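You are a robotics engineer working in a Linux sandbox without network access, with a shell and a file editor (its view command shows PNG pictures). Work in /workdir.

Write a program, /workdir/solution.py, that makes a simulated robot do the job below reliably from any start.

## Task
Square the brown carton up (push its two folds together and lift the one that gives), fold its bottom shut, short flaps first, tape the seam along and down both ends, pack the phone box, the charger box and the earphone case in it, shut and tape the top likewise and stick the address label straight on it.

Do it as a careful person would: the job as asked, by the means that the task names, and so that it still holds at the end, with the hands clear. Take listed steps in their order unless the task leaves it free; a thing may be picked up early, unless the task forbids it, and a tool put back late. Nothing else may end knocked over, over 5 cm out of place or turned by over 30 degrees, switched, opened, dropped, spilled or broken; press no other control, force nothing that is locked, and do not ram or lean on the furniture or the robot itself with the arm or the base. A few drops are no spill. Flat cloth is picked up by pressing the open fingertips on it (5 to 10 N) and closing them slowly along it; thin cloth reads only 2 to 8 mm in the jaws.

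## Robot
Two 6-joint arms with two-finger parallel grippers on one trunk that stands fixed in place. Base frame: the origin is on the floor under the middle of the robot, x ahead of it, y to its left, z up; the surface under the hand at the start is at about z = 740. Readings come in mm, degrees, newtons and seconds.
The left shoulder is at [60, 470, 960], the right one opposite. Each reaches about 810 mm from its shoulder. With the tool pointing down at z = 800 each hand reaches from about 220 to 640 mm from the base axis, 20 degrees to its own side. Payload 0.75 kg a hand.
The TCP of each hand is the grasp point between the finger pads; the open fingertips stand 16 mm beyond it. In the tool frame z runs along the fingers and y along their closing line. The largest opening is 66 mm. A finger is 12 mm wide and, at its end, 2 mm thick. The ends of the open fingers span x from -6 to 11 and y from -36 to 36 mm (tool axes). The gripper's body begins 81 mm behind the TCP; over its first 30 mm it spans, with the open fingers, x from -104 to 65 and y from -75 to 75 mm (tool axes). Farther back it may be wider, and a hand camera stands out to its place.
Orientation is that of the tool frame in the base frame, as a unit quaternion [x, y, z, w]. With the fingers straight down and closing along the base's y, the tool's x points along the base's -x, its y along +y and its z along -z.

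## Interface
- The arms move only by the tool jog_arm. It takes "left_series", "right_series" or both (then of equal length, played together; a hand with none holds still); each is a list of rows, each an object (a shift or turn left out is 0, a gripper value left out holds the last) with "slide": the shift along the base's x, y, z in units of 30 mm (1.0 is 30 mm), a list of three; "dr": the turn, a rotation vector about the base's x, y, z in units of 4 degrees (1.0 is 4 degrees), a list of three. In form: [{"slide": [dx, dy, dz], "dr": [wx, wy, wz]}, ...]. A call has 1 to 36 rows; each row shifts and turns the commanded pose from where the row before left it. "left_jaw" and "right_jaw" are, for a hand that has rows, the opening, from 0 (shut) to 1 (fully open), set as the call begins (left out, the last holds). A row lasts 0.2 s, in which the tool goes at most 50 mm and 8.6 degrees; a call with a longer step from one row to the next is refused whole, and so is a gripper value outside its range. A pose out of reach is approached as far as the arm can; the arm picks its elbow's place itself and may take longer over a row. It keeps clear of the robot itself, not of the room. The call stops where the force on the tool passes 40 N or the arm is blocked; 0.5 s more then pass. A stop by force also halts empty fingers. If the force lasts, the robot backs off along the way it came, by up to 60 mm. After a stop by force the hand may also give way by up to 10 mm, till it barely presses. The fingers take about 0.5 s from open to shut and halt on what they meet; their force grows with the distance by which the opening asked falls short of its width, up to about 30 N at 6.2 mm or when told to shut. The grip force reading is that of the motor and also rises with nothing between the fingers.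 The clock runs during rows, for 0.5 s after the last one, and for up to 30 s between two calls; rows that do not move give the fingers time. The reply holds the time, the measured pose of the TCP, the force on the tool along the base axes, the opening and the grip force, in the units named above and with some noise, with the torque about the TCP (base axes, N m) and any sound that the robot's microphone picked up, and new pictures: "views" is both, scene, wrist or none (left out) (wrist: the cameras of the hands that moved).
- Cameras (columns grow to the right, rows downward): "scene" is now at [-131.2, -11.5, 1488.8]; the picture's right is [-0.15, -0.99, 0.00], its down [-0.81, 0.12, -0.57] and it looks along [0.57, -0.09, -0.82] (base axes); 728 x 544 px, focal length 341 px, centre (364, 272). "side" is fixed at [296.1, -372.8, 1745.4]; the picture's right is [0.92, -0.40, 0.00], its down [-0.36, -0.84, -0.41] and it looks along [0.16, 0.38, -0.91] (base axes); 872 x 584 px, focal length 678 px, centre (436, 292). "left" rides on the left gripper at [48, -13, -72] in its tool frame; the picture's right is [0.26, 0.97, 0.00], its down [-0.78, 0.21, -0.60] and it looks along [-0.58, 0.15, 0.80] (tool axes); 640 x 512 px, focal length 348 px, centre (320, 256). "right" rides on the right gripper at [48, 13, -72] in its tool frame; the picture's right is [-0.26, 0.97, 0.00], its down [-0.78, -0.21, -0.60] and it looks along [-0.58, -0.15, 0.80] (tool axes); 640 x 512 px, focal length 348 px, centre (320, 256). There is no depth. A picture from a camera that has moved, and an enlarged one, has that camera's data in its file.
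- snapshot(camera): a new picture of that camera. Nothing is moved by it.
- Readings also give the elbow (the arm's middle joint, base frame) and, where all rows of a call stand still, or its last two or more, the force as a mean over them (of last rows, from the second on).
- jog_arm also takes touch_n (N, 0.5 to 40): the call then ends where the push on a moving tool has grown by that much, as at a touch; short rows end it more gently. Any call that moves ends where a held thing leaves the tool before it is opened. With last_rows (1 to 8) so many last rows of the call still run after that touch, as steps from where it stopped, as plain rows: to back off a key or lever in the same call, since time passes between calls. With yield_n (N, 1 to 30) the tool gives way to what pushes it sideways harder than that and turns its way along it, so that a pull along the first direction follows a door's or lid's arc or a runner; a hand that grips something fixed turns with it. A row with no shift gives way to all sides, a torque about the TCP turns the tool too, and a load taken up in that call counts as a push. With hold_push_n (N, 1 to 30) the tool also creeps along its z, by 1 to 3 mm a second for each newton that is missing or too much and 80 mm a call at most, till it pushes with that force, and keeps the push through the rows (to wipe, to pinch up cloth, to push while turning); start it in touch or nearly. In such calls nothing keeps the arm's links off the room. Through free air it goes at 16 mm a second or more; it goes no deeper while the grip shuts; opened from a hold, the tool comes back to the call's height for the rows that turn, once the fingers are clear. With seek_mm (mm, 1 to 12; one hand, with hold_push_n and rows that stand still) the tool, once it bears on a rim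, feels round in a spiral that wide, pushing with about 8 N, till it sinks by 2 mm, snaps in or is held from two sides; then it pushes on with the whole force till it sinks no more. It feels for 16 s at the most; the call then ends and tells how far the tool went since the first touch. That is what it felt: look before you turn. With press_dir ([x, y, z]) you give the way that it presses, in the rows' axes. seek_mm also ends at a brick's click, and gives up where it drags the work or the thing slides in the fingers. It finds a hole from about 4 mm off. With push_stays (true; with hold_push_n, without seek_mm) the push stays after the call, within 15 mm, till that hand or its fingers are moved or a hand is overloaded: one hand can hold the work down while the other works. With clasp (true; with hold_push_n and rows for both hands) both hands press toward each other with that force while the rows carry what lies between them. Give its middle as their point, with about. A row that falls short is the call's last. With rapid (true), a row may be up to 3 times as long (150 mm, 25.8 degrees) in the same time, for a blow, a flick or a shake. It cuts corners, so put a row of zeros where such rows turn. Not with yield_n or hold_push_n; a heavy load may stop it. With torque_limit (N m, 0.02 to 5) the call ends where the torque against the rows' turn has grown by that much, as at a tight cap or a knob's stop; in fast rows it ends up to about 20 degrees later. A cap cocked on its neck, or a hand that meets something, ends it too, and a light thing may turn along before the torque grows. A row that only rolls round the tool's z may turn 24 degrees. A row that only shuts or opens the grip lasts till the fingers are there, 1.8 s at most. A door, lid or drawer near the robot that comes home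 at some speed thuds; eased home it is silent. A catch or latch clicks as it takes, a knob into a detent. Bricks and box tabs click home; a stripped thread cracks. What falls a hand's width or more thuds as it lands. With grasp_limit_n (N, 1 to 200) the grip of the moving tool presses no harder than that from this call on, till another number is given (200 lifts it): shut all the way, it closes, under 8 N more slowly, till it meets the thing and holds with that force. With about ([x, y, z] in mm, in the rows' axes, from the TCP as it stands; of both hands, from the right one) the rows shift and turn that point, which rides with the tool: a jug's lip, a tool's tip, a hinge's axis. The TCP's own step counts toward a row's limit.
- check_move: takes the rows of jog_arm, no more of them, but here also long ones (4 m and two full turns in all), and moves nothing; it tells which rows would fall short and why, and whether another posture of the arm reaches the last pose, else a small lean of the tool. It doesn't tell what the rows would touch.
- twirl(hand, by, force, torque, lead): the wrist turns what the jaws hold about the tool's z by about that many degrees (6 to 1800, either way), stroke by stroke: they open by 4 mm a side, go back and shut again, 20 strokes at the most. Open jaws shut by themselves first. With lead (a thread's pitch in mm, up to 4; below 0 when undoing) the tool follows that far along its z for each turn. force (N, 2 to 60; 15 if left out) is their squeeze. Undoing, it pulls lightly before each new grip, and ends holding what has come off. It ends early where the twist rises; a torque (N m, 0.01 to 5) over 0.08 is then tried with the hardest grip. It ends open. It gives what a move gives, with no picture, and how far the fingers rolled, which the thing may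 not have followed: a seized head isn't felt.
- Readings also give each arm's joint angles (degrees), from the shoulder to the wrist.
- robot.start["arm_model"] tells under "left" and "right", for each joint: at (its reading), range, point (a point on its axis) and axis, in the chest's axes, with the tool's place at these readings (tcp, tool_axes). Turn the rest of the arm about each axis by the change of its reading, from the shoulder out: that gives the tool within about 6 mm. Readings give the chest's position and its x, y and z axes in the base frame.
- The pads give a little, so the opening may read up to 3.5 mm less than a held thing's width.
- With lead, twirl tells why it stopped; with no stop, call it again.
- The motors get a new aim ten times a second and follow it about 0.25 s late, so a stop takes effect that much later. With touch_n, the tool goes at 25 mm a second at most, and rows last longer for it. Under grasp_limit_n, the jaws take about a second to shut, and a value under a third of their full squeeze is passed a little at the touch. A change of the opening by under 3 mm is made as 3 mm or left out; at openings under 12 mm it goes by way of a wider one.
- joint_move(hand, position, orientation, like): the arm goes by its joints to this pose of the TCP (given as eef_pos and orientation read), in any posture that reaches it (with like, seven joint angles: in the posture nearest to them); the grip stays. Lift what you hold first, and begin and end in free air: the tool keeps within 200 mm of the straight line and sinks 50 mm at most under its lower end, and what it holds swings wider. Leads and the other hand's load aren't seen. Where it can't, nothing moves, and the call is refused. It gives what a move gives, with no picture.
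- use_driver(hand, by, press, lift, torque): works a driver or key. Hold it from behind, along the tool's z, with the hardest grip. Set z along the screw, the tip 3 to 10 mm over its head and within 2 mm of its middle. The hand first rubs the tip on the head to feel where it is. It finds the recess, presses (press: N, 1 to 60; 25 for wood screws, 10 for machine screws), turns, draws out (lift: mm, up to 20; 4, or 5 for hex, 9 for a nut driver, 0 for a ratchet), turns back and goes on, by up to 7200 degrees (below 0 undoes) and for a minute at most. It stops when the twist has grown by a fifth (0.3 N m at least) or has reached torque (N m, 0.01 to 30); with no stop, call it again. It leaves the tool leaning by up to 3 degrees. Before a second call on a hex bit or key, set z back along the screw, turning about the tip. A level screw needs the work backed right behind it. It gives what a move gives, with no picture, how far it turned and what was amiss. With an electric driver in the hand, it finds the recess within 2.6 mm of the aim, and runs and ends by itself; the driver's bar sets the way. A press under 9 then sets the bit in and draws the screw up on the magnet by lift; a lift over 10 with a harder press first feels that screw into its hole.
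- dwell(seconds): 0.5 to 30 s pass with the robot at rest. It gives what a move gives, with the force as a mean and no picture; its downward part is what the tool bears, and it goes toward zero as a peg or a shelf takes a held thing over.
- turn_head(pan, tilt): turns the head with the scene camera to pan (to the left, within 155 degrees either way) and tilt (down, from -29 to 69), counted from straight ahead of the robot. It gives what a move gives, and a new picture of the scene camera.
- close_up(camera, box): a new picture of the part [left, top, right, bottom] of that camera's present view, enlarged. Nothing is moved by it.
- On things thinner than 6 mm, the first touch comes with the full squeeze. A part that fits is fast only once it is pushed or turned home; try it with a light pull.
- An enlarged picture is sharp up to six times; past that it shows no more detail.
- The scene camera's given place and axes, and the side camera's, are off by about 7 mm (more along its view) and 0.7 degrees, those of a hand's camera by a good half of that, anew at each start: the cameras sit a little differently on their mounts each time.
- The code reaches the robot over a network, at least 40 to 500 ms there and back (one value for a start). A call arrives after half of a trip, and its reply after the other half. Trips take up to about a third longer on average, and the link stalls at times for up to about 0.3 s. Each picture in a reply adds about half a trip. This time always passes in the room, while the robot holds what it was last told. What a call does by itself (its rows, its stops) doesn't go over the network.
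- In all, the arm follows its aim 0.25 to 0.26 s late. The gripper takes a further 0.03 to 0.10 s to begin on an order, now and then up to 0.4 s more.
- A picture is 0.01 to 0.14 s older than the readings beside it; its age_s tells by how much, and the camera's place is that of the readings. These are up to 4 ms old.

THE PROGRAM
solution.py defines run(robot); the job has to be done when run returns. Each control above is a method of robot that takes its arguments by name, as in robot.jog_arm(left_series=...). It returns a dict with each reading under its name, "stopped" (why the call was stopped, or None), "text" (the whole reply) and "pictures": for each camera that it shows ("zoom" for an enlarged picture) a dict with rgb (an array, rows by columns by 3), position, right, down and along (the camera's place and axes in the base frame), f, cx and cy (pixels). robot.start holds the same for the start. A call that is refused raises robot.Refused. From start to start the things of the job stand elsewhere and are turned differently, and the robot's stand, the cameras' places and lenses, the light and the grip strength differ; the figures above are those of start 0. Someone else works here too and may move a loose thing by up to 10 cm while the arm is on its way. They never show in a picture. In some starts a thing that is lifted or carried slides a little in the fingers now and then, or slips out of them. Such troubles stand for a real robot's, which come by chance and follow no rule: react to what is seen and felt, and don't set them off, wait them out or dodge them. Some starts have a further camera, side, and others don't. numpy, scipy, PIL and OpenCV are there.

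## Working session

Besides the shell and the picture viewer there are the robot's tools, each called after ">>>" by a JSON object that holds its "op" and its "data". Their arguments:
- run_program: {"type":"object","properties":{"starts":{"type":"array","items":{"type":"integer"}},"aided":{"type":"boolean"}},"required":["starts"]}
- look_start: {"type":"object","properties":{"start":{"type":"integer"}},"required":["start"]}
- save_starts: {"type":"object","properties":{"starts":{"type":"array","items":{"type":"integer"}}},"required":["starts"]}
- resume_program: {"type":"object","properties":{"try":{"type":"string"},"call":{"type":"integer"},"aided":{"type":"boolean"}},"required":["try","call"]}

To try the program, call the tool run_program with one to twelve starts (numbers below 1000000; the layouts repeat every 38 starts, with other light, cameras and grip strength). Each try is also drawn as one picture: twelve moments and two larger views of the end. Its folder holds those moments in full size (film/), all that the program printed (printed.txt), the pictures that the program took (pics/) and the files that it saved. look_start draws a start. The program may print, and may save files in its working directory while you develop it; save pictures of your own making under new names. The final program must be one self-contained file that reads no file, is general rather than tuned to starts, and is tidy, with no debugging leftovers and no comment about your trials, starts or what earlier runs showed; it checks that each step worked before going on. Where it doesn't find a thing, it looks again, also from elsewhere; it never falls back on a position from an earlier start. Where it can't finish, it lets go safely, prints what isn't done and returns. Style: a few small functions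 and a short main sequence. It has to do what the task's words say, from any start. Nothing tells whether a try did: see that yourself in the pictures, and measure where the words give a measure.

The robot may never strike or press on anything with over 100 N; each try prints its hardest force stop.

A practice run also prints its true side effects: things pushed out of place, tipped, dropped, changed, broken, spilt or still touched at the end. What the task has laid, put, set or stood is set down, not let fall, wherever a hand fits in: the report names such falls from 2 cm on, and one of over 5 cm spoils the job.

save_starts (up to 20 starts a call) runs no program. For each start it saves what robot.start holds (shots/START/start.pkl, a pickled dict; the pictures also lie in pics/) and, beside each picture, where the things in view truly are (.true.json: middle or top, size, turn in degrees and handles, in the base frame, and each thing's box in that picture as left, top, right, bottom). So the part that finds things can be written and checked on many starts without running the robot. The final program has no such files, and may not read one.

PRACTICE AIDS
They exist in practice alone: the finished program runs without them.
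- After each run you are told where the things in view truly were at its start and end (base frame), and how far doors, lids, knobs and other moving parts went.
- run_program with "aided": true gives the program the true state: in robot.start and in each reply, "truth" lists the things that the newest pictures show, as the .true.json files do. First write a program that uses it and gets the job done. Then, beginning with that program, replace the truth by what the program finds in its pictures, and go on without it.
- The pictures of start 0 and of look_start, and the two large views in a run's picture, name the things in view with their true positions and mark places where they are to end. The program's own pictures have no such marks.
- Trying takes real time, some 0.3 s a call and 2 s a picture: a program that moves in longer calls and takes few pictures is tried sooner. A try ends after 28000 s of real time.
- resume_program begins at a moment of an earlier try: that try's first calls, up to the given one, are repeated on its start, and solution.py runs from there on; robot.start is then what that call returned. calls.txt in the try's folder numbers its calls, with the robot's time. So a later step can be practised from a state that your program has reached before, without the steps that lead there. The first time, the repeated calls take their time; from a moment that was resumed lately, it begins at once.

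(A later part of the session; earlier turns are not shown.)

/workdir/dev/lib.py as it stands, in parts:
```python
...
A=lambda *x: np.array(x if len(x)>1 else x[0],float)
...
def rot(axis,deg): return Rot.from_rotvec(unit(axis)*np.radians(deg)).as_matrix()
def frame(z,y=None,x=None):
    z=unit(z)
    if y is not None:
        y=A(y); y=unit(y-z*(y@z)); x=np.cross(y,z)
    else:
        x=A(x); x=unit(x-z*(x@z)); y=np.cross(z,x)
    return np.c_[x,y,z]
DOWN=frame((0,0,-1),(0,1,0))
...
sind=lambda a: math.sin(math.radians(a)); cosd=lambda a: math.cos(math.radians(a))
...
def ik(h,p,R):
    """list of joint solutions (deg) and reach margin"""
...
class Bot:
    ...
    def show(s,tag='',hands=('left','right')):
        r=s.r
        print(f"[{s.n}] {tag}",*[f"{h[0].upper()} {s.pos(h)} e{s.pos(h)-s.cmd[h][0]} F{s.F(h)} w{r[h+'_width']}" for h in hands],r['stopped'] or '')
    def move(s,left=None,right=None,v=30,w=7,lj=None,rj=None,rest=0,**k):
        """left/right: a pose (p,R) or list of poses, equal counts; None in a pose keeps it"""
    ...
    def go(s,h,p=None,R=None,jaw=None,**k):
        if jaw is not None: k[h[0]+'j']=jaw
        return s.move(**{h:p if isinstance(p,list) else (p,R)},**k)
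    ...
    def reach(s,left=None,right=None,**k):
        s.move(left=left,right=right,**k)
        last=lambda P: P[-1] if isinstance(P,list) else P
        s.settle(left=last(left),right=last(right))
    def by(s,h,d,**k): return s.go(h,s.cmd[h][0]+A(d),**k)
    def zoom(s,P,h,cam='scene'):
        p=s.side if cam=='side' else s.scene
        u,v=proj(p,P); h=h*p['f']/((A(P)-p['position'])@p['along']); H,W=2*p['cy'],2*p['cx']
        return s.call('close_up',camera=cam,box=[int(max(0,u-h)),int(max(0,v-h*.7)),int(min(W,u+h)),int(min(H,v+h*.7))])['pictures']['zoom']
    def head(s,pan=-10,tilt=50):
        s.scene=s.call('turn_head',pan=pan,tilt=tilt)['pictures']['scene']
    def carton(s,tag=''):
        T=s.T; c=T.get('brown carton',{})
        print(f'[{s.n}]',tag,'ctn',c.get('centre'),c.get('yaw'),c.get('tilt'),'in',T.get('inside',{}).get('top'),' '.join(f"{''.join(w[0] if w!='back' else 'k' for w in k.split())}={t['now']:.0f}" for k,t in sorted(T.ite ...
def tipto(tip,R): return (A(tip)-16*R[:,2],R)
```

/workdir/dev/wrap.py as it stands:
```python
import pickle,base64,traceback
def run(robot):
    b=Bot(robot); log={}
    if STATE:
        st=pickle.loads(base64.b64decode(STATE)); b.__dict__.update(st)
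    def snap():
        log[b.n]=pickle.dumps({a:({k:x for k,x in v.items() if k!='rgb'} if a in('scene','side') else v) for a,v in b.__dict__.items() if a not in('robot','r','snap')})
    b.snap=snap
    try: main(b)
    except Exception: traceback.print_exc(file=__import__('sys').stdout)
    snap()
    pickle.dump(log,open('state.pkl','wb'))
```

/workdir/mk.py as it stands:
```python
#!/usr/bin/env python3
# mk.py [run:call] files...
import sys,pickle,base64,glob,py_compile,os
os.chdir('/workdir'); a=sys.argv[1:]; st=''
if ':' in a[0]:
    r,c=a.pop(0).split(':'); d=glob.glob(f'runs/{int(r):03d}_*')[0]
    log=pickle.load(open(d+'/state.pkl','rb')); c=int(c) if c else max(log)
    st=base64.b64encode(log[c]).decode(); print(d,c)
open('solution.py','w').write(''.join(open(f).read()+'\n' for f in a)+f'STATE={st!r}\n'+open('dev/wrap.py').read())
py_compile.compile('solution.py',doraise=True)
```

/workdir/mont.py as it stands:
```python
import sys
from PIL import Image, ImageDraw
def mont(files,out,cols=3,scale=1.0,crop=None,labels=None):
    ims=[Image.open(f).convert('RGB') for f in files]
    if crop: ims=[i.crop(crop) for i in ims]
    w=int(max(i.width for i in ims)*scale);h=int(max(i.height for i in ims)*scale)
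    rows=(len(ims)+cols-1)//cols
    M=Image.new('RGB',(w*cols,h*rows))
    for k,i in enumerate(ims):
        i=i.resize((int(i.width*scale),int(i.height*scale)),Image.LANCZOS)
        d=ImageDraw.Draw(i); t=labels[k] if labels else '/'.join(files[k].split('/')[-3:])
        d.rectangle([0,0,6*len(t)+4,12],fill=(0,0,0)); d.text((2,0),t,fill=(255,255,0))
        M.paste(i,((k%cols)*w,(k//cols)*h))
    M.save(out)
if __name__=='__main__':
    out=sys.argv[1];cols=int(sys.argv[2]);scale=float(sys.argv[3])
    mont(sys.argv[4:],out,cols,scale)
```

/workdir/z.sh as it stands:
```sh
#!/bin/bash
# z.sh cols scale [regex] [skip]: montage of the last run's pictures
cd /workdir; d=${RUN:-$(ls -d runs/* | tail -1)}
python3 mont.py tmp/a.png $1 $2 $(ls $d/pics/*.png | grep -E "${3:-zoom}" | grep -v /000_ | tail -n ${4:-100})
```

View /workdir/tmp/a.png

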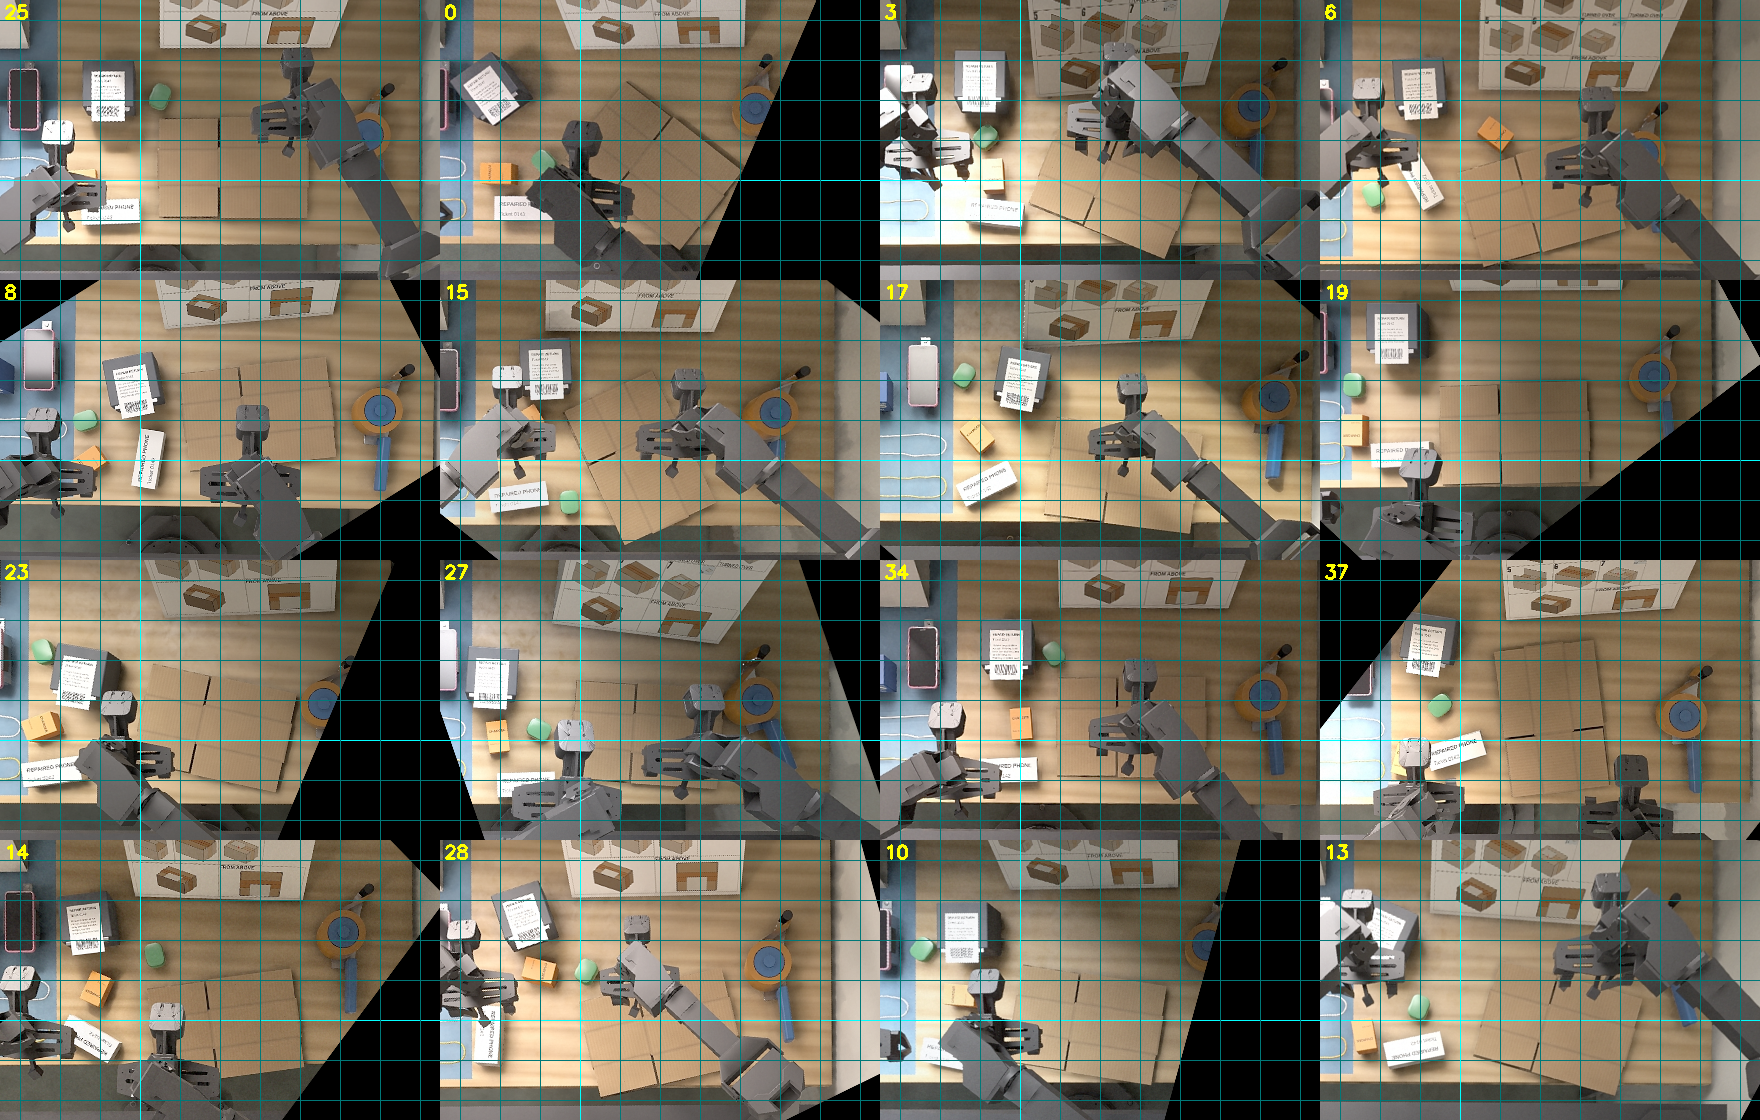

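```bash
cd /workdir; cat > dev/e6.py <<'E'
def main(b):
    RL=frame((0,-1,-1.1),x=(0,1,-1))
    RR=frame((0,0.5,-1),x=(0,-1,0))
    b.move(left=tipto((430,-15,860),RL),right=tipto((430,-425,860),RR),lj=0.8,rj=0.8)
    b.head(-10,50)
    b.reach(left=(A(430,-5,762),RL),right=(A(430,-430,759),RR))
    b.move(left=(b.cmd['left'][0]+(0,-22,-2),None),right=(b.cmd['right'][0]+(0,18,0),None),v=4,rest=1)
    p0=b.cmd['right'][0]+(0,6,0)
    arc=lambda a:(p0+(0,150*(1-cosd(a)),140*(sind(a)-sind(2))),RR)
    b.go('right',[arc(a) for a in range(5,96,5)],v=12); b.carton()
    b.move(left=[(b.cmd['left'][0]+(0,40,30),None),(A(330,200,1000),DOWN)],right=[(arc(95)[0]+(0,-80,20),None),(A(330,-380,1000),None)]); b.carton()
    f=b.T['back bottom flap']; print(f)
    R=frame(rot(Z,15)@(X*cosd(10)-Z*sind(10)),y=Z)
    if R[1,0]>0: R=frame(R[:,2],y=-Z)
    P=A(f['centre'])+(-10,15,0)
    for RR in (R,frame(R[:,2],y=-R[:,1])): print(ik('right',P,RR),ik('right',P-60*R[:,2],RR))
    b.go('right',[(P-60*R[:,2]+(0,0,100),R),(P-60*R[:,2],R)],jaw=0.6); b.show('pre',['right'])
    b.reach(right=(P,R),v=15); b.show('in',['right']); b.zoom((400,-180,850),250)
    b.by('right',(0,0,0),jaw=0,rest=4); b.carton(); b.show()
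    b.by('right',(0,0,60),v=10); b.carton('lift')
    R2=rot(Y,80)@R
    b.go('right',(500,-150,1020),R2,v=15,w=5,rest=2); b.carton('up'); b.zoom((430,-150,900),250)
    b.go('right',(500,-150,955),v=8,rest=2); b.carton('down'); b.show()
    b.by('right',(0,0,0),jaw=0.5,rest=3); b.by('right',-80*R2[:,2]);b.carton('free'); b.zoom((430,-150,900),250)
E
./mk.py dev/lib.py dev/e6.py
```

```text
(no output)
```

>>> {"op": "run_program", "data": {"starts": [25], "aided": true}}

```text
start 25: the program ran to its end; ended at 53 s after 24 calls; force stops 0; side effects: none; picture: runs/014_start25/film.png
truly, at the start (base frame, mm): brown carton middle [430.0, -145.0, 742.0], turned -90.0 degrees; phone box middle [320.0, 80.0, 757.0], turned -88.0 degrees; brown carton inside top [388.0, -145.0, 818.0], turned -90.0 degrees; charger box middle [396.0, 152.0, 757.0], turned 4.0 degrees; earphone case middle [604.0, -40.0, 752.0], turned -114.0 degrees; address label middle [585.0, 80.0, 815.0], turned -90.0 degrees; brown carton back wall middle [430.0, -295.0, 751.0], turned to 178.0 degrees (shut 90.0, open 0.0); brown carton back top flap middle [516.0, -295.0, 751.0], turned to 0.0 degrees (shut 90.0, open 0.0); brown carton back bottom flap middle [344.0, -295.0, 751.0], turned to 0.0 degrees (shut 90.0, open 0.0); brown carton front top flap middle [516.0, -145.0, 742.0], turned to 0.0 degrees (shut 90.0, open 0.0); brown carton left wall middle [430.0, -110.0, 748.0], turned to 2.0 degrees (shut 90.0, open 0.0); brown carton left top flap middle [512.0, -110.0, 748.0], turned to 0.0 degrees (shut 90.0, open 0.0); brown carton front bottom flap middle [344.0, -145.0, 742.0], turned to 0.0 degrees (shut 90.0, open 0.0); brown carton left bottom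 flap middle [348.0, -110.0, 748.0], turned to 0.0 degrees (shut 90.0, open 0.0); blue tape gun middle [464.0, -543.0, 769.0], turned 5.0 degrees; yellow test lead middle [325.0, 336.0, 743.0]
truly, at the end (base frame, mm): brown carton middle [423.0, -119.0, 742.0], turned -92.0 degrees; phone box middle [320.0, 80.0, 757.0], turned -88.0 degrees; brown carton inside top [381.0, -117.0, 818.0], turned -92.0 degrees; charger box middle [396.0, 152.0, 757.0], turned 4.0 degrees; earphone case middle [604.0, -40.0, 752.0], turned -114.0 degrees; address label middle [585.0, 80.0, 815.0], turned -90.0 degrees; yellow test lead middle [325.0, 336.0, 743.0]; brown carton back top flap middle [505.0, -257.0, 810.0], turned to 0.0 degrees (shut 90.0, open 0.0); white test lead middle [430.0, 339.0, 742.0]; brown carton back wall middle [419.0, -254.0, 810.0], turned to 154.7 degrees (shut 90.0, open 0.0); brown carton left top flap middle [507.0, -78.0, 778.0], turned to 0.0 degrees (shut 90.0, open 0.0); brown carton back bottom flap middle [332.0, -251.0, 809.0], turned to 0.7 degrees (shut 90.0, open 0.0); brown carton left wall middle [424.0, -76.0, 778.0], turned to 25.3 degrees (shut 90.0, open 0.0); brown carton left bottom flap middle [342.0, -73.0, 778.0], turned to -0.0 degrees (shut 90.0, open 0.0); brown carton front top flap middle [509.0, -122.0, 742.0], turned to 0.0 degrees (shut 90.0, open 0.0); yellow banana plug middle [347.0, 483.0, 746.0], turned 0.0 degrees
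truly, parts that move: brown carton back wall turns from 90 (shut) to 0 (open) degrees: 178 at the start, 88.7 to 178 on the way, 154.7 at the end; brown carton back top flap turns from 90 (shut) to 0 (open) degrees: 0 at the start, 0 to 0 on the way, 0 at the end; brown carton back bottom flap turns from 90 (shut) to 0 (open) degrees: 0 at the start, 0 to 0.7 on the way, 0.7 at the end; brown carton front top flap turns from 90 (shut) to 0 (open) degrees: 0 at the start, 0 to 0 on the way, 0 at the end; brown carton left wall turns from 90 (shut) to 0 (open) degrees: 2 at the start, 2 to 91.3 on the way, 25.3 at the end; brown carton left top flap turns from 90 (shut) to 0 (open) degrees: 0 at the start, 0 to 0 on the way, 0 at the end; brown carton front bottom flap turns from 90 (shut) to 0 (open) degrees: 0 at the start, 0 to 0.7 on the way, 0.7 at the end; brown carton left bottom flap turns from 90 (shut) to 0 (open) degrees: 0 at the start, 0 to 0 on the way, -0 at the end
[9]  ctn [432.0, -146.0, 742.0] -93.0 0 in [390.0, -144.0, 818.0] kbf=0 ktf=0 kw=89 fbf=0 ftf=0 lbf=0 ltf=0 lw=91
[10]  ctn [421.0, -121.0, 742.0] -91.0 0 in [379.0, -120.0, 818.0] kbf=0 ktf=0 kw=145 fbf=1 ftf=0 lbf=-0 ltf=0 lw=35
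{'name': 'brown carton back bottom flap', 'centre': [333.0, -242.0, 832.0], 'handles': [[302.0, -277.0, 832.0]], 'moves': 'turns', 'axis': [-0.02, -1.0, 0.0], 'pivot': [371.0, -242.0, 832.0], 'now': 0.0, 'shut_open': [90.0, 0.0]}
([array([  69.3,   36.4,  147.6, -126.2,   82.3,   93.3]), array([ 69.3,  36.4, 147.6,  53.8, -82.3, -86.7])], 380.3682595119583) ([array([  84.9,   34.2,  153.6, -111.2,   82.8,   97.4]), array([ 84.9,  34.2, 153.6,  68.8, -82.8, -82.6])], 410.0854557040386)
([array([  69.3,   36.4,  147.6, -126.2,   82.3,  -86.7]), array([ 69.3,  36.4, 147.6,  53.8, -82.3,  93.3])], 380.3682595119583) ([array([  84.9,   34.2,  153.6, -111.2,   82.8,  -82.6]), array([ 84.9,  34.2, 153.6,  68.8, -82.8,  97.4])], 410.0854557040386)
[11] pre R [ 268.6 -247.4  894.1] e[ 2.7 -5.1 51.7] F[ 0.  -3.8  5. ] w39.9 
[15] in R [ 323.5 -229.2  842.2] e[  1.9 -12.9  80.3] F[-1.8 -1.1  5.9] w39.9 
[17]  ctn [423.0, -119.0, 742.0] -92.0 0 in [381.0, -117.0, 818.0] kbf=1 ktf=0 kw=155 fbf=1 ftf=0 lbf=-0 ltf=0 lw=25 rbf=-0
[17]  L [329.3 200.3 998.1] e[-0.7  0.3 -1.9] F[ 2.  -2.3 -1.6] w52.8 R [ 323.5 -228.9  841.9] e[  1.9 -12.6  80. ] F[-0.7 -2.9  1.2] w0.0 
[18] lift ctn [423.0, -119.0, 742.0] -92.0 0 in [381.0, -117.0, 818.0] kbf=1 ktf=0 kw=155 fbf=1 ftf=0 lbf=-0 ltf=0 lw=25 rbf=-0
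[19] up ctn [423.0, -119.0, 742.0] -92.0 0 in [381.0, -117.0, 818.0] kbf=1 ktf=0 kw=155 fbf=1 ftf=0 lbf=-0 ltf=0 lw=25 rbf=-0
[21] down ctn [423.0, -119.0, 742.0] -92.0 0 in [381.0, -117.0, 818.0] kbf=1 ktf=0 kw=155 fbf=1 ftf=0 lbf=-0 ltf=0 lw=25 rbf=-0
[21]  L [329.7 200.4 999.7] e[-0.3  0.4 -0.3] F[ 2.1 -2.1 -2.8] w52.8 R [ 499.8 -157.9 1014.7] e[-0.2 -7.9 59.7] F[17.9 10.7  4. ] w0.0 
[23] free ctn [423.0, -119.0, 742.0] -92.0 0 in [381.0, -117.0, 818.0] kbf=1 ktf=0 kw=155 fbf=1 ftf=0 lbf=-0 ltf=0 lw=25 rbf=-0
```

```bash
cd /workdir; ./z.sh 3 0.7 zoom 3; head -c 1500 $(ls -d runs/* | tail -1)/printed.txt
```

```text
[9]  ctn [432.0, -146.0, 742.0] -93.0 0 in [390.0, -144.0, 818.0] kbf=0 ktf=0 kw=89 fbf=0 ftf=0 lbf=0 ltf=0 lw=91
[10]  ctn [421.0, -121.0, 742.0] -91.0 0 in [379.0, -120.0, 818.0] kbf=0 ktf=0 kw=145 fbf=1 ftf=0 lbf=-0 ltf=0 lw=35
{'name': 'brown carton back bottom flap', 'centre': [333.0, -242.0, 832.0], 'handles': [[302.0, -277.0, 832.0]], 'moves': 'turns', 'axis': [-0.02, -1.0, 0.0], 'pivot': [371.0, -242.0, 832.0], 'now': 0.0, 'shut_open': [90.0, 0.0]}
([array([  69.3,   36.4,  147.6, -126.2,   82.3,   93.3]), array([ 69.3,  36.4, 147.6,  53.8, -82.3, -86.7])], 380.3682595119583) ([array([  84.9,   34.2,  153.6, -111.2,   82.8,   97.4]), array([ 84.9,  34.2, 153.6,  68.8, -82.8, -82.6])], 410.0854557040386)
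([array([  69.3,   36.4,  147.6, -126.2,   82.3,  -86.7]), array([ 69.3,  36.4, 147.6,  53.8, -82.3,  93.3])], 380.3682595119583) ([array([  84.9,   34.2,  153.6, -111.2,   82.8,  -82.6]), array([ 84.9,  34.2, 153.6,  68.8, -82.8,  97.4])], 410.0854557040386)
[11] pre R [ 268.6 -247.4  894.1] e[ 2.7 -5.1 51.7] F[ 0.  -3.8  5. ] w39.9 
[15] in R [ 323.5 -229.2  842.2] e[  1.9 -12.9  80.3] F[-1.8 -1.1  5.9] w39.9 
[17]  ctn [423.0, -119.0, 742.0] -92.0 0 in [381.0, -117.0, 818.0] kbf=1 ktf=0 kw=155 fbf=1 ftf=0 lbf=-0 ltf=0 lw=25 rbf=-0
[17]  L [329.3 200.3 998.1] e[-0.7  0.3 -1.9] F[ 2.  -2.3 -1.6] w52.8 R [ 323.5 -228.9  841.9] e[  1.9 -12.6  80. ] F[-0.7 -2.9  1.2] w0.0 
[18] lift ctn [423.0, -119.0, 742.0] -92.0 0 in [381.0, -117.0, 818.0] kbf=1 ktf=0 kw=155 fbf=1 ftf
```

View /workdir/tmp/a.png

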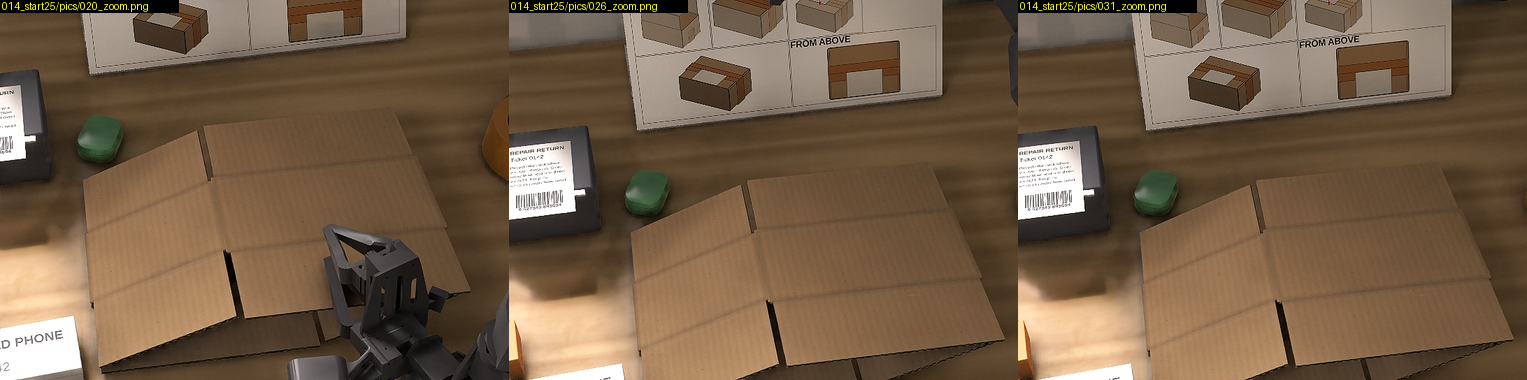

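View /workdir/runs/014_start25/film.png

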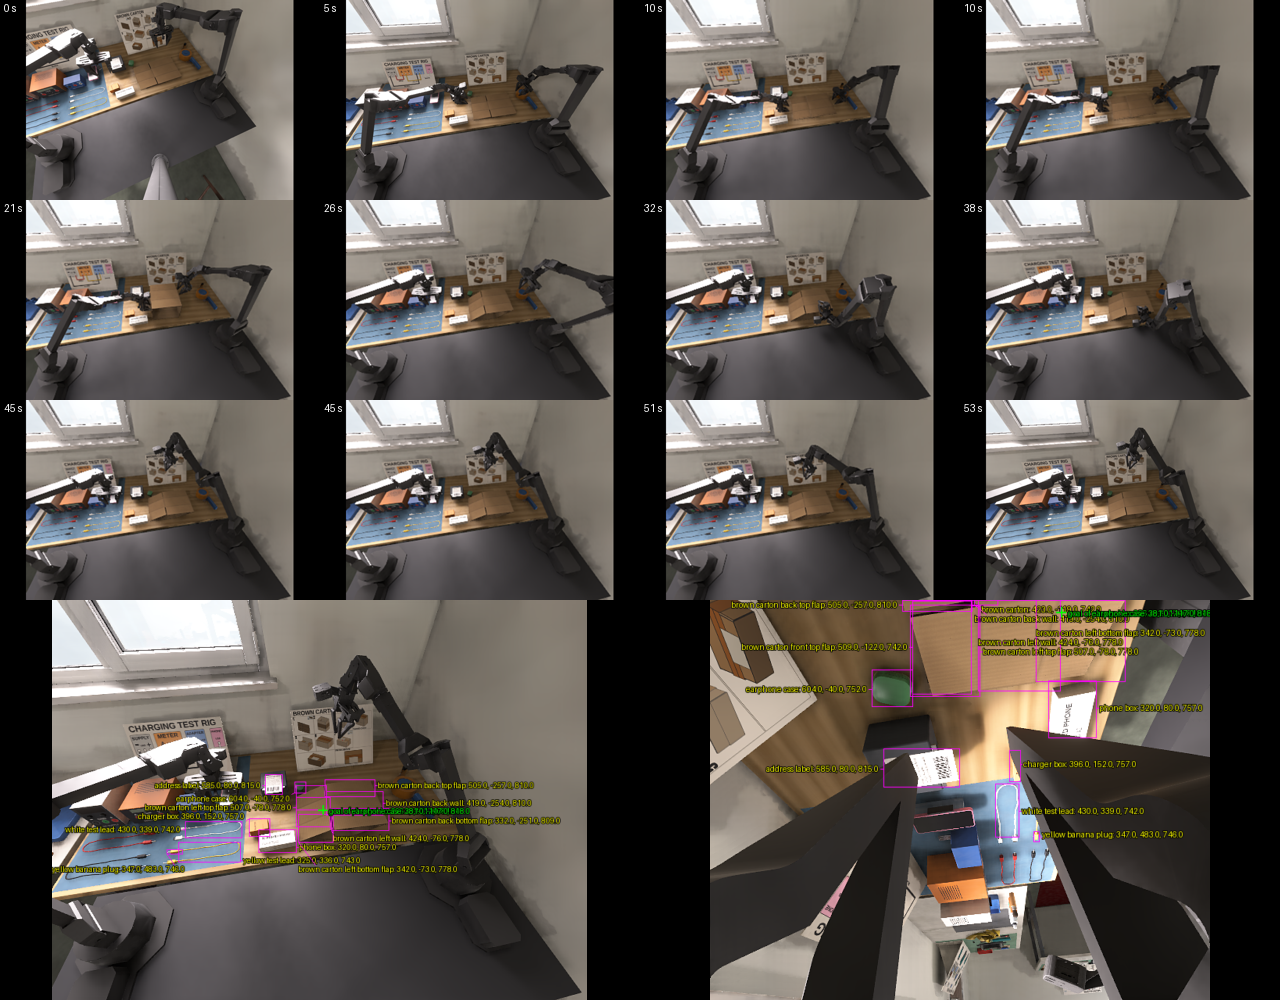

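```bash
cd /workdir; cat dev/lib.py; cat dev/g.py; cat dev/wrap.py; cat mk.py; cat z.sh
```

```text
import numpy as np, json, math, time
import cv2
from scipy.spatial.transform import Rotation as Rot
np.set_printoptions(precision=1,suppress=True,linewidth=200)
A=lambda *x: np.array(x if len(x)>1 else x[0],float)
def unit(v): v=np.array(v,float); return v/np.linalg.norm(v)
def rot(axis,deg): return Rot.from_rotvec(unit(axis)*np.radians(deg)).as_matrix()
def frame(z,y=None,x=None):
    z=unit(z)
    if y is not None:
        y=A(y); y=unit(y-z*(y@z)); x=np.cross(y,z)
    else:
        x=A(x); x=unit(x-z*(x@z)); y=np.cross(z,x)
    return np.c_[x,y,z]
DOWN=frame((0,0,-1),(0,1,0))
X,Y,Z=np.eye(3)
sind=lambda a: math.sin(math.radians(a)); cosd=lambda a: math.cos(math.radians(a))
def rvec(R): return np.degrees(Rot.from_matrix(R).as_rotvec())
def proj(p,P):
    d=np.array(P,float)-p['position']; w=d@p['along']
    return np.stack([p['cx']+p['f']*(d@p['right'])/w,p['cy']+p['f']*(d@p['down'])/w],-1)
def back(p,uv,z):
    uv=np.array(uv,float)
    d=p['along']+((uv[...,:1]-p['cx'])*p['right']+(uv[...,1:]-p['cy'])*p['down'])/p['f']
    return p['position']+d*((z-p['position'][2])/d[...,2:])
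SIDE={'left':1,'right':-1}
LIM=np.array([[-175,175],[-104,70],[2,178],[-175,175],[-105,126],[-175,175]],float)
def ik(h,p,R):
    """list of joint solutions (deg) and reach margin"""
    s=SIDE[h]; M=np.diag([1,-s,1.]); p=M@A(p); R=M@R@M
    w=p-200*R[:,2]-A(60,-470,960)
    q1=math.atan2(w[1],w[0]); r=math.hypot(w[0],w[1]); d=math.hypot(r,w[2])
    a,c=305.9,300.
    if d>=a+c-0.5 or d<60: return [],a+c-d
    up=math.atan2(w[2],r)+math.acos((a*a+d*d-c*c)/(2*a*d))
    fo=math.atan2(w[2]-a*math.sin(up),r-a*math.cos(up))
    q2=90-math.degrees(up)-11.31; q3=90-math.degrees(fo)-q2
    F=rot(Z,math.degrees(q1))@rot(Y,-math.degrees(fo))
    T=F.T@R@np.array([[0,0,-1.],[0,1,0],[1,0,0]]).T.T if False else F.T@np.c_[R[:,2],R[:,1],R[:,0]*1]@np.diag([1,1,-1.])
    out=[]
    q5=math.degrees(math.acos(np.clip(T[0,0],-1,1)))
    q4=math.degrees(math.atan2(T[1,0],-T[2,0])); q6=math.degrees(math.atan2(T[0,1],T[0,2]))
    wrap=lambda x:(x+180)%360-180
    for q in ((q4,q5,q6),(wrap(q4+180),-q5,wrap(q6+180))):
        out.append(A(math.degrees(q1),q2,q3,*q))
    return out,a+c-d
def margin(q): return min((q-LIM[:,0]).min(),(LIM[:,1]-q).min())
def lerp(a,b,t):
    return a[0]+(b[0]-a[0])*t, Rot.from_rotvec(np.radians(rvec(b[1]@a[1].T))*t).as_matrix()@a[1]
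class Bot:
    def __init__(s,robot):
        s.robot=robot; s.r=robot.start; s.T={}; s.n=0; s.side=robot.start['pictures'].get('side'); s.scene=robot.start['pictures'].get('scene'); s.note(robot.start); s.cmd={}
        for h in SIDE: s.sync(h)
    def sync(s,h): s.cmd[h]=(s.pos(h),s.R(h))
    def note(s,r):
        if 'left_eef_pos' in r: s.r=r
        if r.get('truth'):
            for t in r['truth']: s.T[t['name'].replace('brown carton ','')]=t
        return r
    def pos(s,h): return A(s.r[h+'_eef_pos'])
    def R(s,h): return Rot.from_quat(s.r[h+'_orientation']).as_matrix()
    def F(s,h): return A(s.r[h+'_wrist_force'])
    def q(s,h): return np.delete(A(s.r[h+'_joint angles']),2)
    def call(s,name,**k):
        if name!='jog_arm': s.snap()
        s.n+=1
        return s.note(getattr(s.robot,name)(**k))
    def show(s,tag='',hands=('left','right')):
        r=s.r
        print(f"[{s.n}] {tag}",*[f"{h[0].upper()} {s.pos(h)} e{s.pos(h)-s.cmd[h][0]} F{s.F(h)} w{r[h+'_width']}" for h in hands],r['stopped'] or '')
    def move(s,left=None,right=None,v=30,w=7,lj=None,rj=None,rest=0,**k):
        """left/right: a pose (p,R) or list of poses, equal counts; None in a pose keeps it"""
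        paths={h:([P] if isinstance(P,tuple) else list(P)) for h,P in(('left',left),('right',right)) if P is not None}
        cur={h:s.cmd[h] for h in paths}; seq={h:[] for h in paths}
        for i in range(len(next(iter(paths.values())))):
            nxt={h:(cur[h][0] if paths[h][i][0] is None else A(paths[h][i][0]),cur[h][1] if paths[h][i][1] is None else paths[h][i][1]) for h in paths}
            n=max(1,*[math.ceil(max(np.linalg.norm(nxt[h][0]-cur[h][0])/v,np.linalg.norm(rvec(nxt[h][1]@cur[h][1].T))/w)-1e-6) for h in paths])
            for h in paths: seq[h]+=[lerp(cur[h],nxt[h],(j+1)/n) for j in range(n)]
            cur=nxt
        for h in paths:
            seq[h]+=[cur[h]]*rest
            for P in seq[h]:
                qs,m=ik(h,*P)
                if not qs or max(margin(q) for q in qs)<0: print('UNREACH',h,P[0],round(m)); break
        N=len(next(iter(seq.values())))
        for i in range(0,N,36):
            a=dict(k); s.snap()
            for h in paths:
                rows=[]
                for P in seq[h][i:i+36]:
                    rows.append({'slide':((P[0]-s.cmd[h][0])/30).tolist(),'dr':(rvec(P[1]@s.cmd[h][1].T)/4).tolist()}); s.cmd[h]=P
                a[h+'_series']=rows
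                j=lj if h=='left' else rj
                if j is not None: a[h+'_jaw']=j
            r=s.call('jog_arm',**a)
            if r['stopped'] or any(x in k for x in('hold_push_n','yield_n')):
                for h in paths: s.sync(h)
                if r['stopped']: print('STOP',s.n,r['stopped']); break
        return r
    def go(s,h,p=None,R=None,jaw=None,**k):
        if jaw is not None: k[h[0]+'j']=jaw
        return s.move(**{h:p if isinstance(p,list) else (p,R)},**k)
    def settle(s,left=None,right=None,tol=1.5,n=3,**k):
        goal={h:P for h,P in(('left',left),('right',right)) if P is not None}
        for i in range(n):
            fix={h:(s.cmd[h][0]+P[0]-s.pos(h),None) for h,P in goal.items() if np.linalg.norm(P[0]-s.pos(h))>tol}
            if not fix: break
            s.move(**fix,**k)
    def reach(s,left=None,right=None,**k):
        s.move(left=left,right=right,**k)
        last=lambda P: P[-1] if isinstance(P,list) else P
        s.settle(left=last(left),right=last(right))
    def by(s,h,d,**k): return s.go(h,s.cmd[h][0]+A(d),**k)
    def zoom(s,P,h,cam='scene'):
        p=s.side if cam=='side' else s.scene
        u,v=proj(p,P); h=h*p['f']/((A(P)-p['position'])@p['along']); H,W=2*p['cy'],2*p['cx']
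        return s.call('close_up',camera=cam,box=[int(max(0,u-h)),int(max(0,v-h*.7)),int(min(W,u+h)),int(min(H,v+h*.7))])['pictures']['zoom']
    def head(s,pan=-10,tilt=50):
        s.scene=s.call('turn_head',pan=pan,tilt=tilt)['pictures']['scene']
    def carton(s,tag=''):
        T=s.T; c=T.get('brown carton',{})
        print(f'[{s.n}]',tag,'ctn',c.get('centre'),c.get('yaw'),c.get('tilt'),'in',T.get('inside',{}).get('top'),' '.join(f"{''.join(w[0] if w!='back' else 'k' for w in k.split())}={t['now']:.0f}" for k,t in sorted(T.items()) if 'now' in t))
def tipto(tip,R): return (A(tip)-16*R[:,2],R)
def gun(b,tag=''):
    t=b.T['blue tape gun']; R=b.R('right'); p=b.pos('right')
    print(f'[{b.n}]',tag,'gun',t['centre'],t['yaw'],t['tilt'],'in tool: c',R.T@(A(t['centre'])-p),'h',R.T@(A(t['handles'][0])-p),'F',b.F('right'),'T',b.r['right_wrist_torque'],'w',b.r['right_width'],b.r['right_grip_force'],'e',p-b.cmd['right'][0])
from scipy.optimize import least_squares
G_HANDLE=A(-93.8,-16.9,0); G_ROLLER=A(141.5,-50.5,0)
def true_gun(b,G0):
    t=b.T['blue tape gun']; c=A(t['centre']); h=A(t['handles'][0])
    def res(w):
        G=Rot.from_rotvec(w).as_matrix()@G0; hz=math.hypot(G[0,0],G[1,0])
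        dy=(math.degrees(math.atan2(G[1,0],G[0,0]))-t['yaw']+180)%360-180
        return np.r_[c+G@G_HANDLE-h,2*(math.degrees(math.acos(np.clip(G[2,2],-1,1)))-t['tilt']),2*hz*dy,w*10]
    G=Rot.from_rotvec(least_squares(res,np.zeros(3)).x).as_matrix()@G0
    return c+G@G_ROLLER,G
def gun_frame(t,alpha):
    """travel t, handle leaning forward by alpha from upright"""
    t=unit(t); u=-Z*cosd(alpha)-t*sind(alpha); w=np.cross(Z,t)
    return np.c_[u,np.cross(w,u),w]
def grip_from_truth(b,G0=None):
    R=b.R('right'); p=b.pos('right')
    r,G=true_gun(b,R@b.grip[1] if G0 is None else G0)
    b.grip=(R.T@(r-p),R.T@G); return r,G
def gun_pose(b,r,G):
    R=G@b.grip[1].T; return (A(r)-R@b.grip[0],R)
def gshow(b,tag=''):
    R=b.R('right'); p=b.pos('right'); r,G=true_gun(b,R@b.grip[1])
    print(f'[{b.n}]',tag,'roller',r,'dev',r-p-R@b.grip[0],rvec(G@(R@b.grip[1]).T),'F',b.F('right'),'T',b.r['right_wrist_torque'],'e',p-b.cmd['right'][0],'w',b.r['right_width'], [l for l in b.r['text'].split('\n') if 'sound' in l or 'heard' in l] or '')
import pickle,base64,traceback
def run(robot):
    b=Bot(robot); log={}
    if STATE:
        st=pickle.loads(base64.b64decode(STATE)); b.__dict__.update(st)
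    def snap():
        log[b.n]=pickle.dumps({a:({k:x for k,x in v.items() if k!='rgb'} if a in('scene','side') else v) for a,v in b.__dict__.items() if a not in('robot','r','snap')})
    b.snap=snap
    try: main(b)
    except Exception: traceback.print_exc(file=__import__('sys').stdout)
    snap()
    pickle.dump(log,open('state.pkl','wb'))
#!/usr/bin/env python3
# mk.py [run:call] files...
import sys,pickle,base64,glob,py_compile,os
os.chdir('/workdir'); a=sys.argv[1:]; st=''
if ':' in a[0]:
    r,c=a.pop(0).split(':'); d=glob.glob(f'runs/{int(r):03d}_*')[0]
    log=pickle.load(open(d+'/state.pkl','rb')); c=int(c) if c else max(log)
    st=base64.b64encode(log[c]).decode(); print(d,c)
open('solution.py','w').write(''.join(open(f).read()+'\n' for f in a)+f'STATE={st!r}\n'+open('dev/wrap.py').read())
py_compile.compile('solution.py',doraise=True)
#!/bin/bash
# z.sh cols scale [regex] [skip]: montage of the last run's pictures
cd /workdir; d=${RUN:-$(ls -d runs/* | tail -1)}
python3 mont.py tmp/a.png $1 $2 $(ls $d/pics/*.png | grep -E "${3:-zoom}" | grep -v /000_ | tail -n ${4:-100})
```

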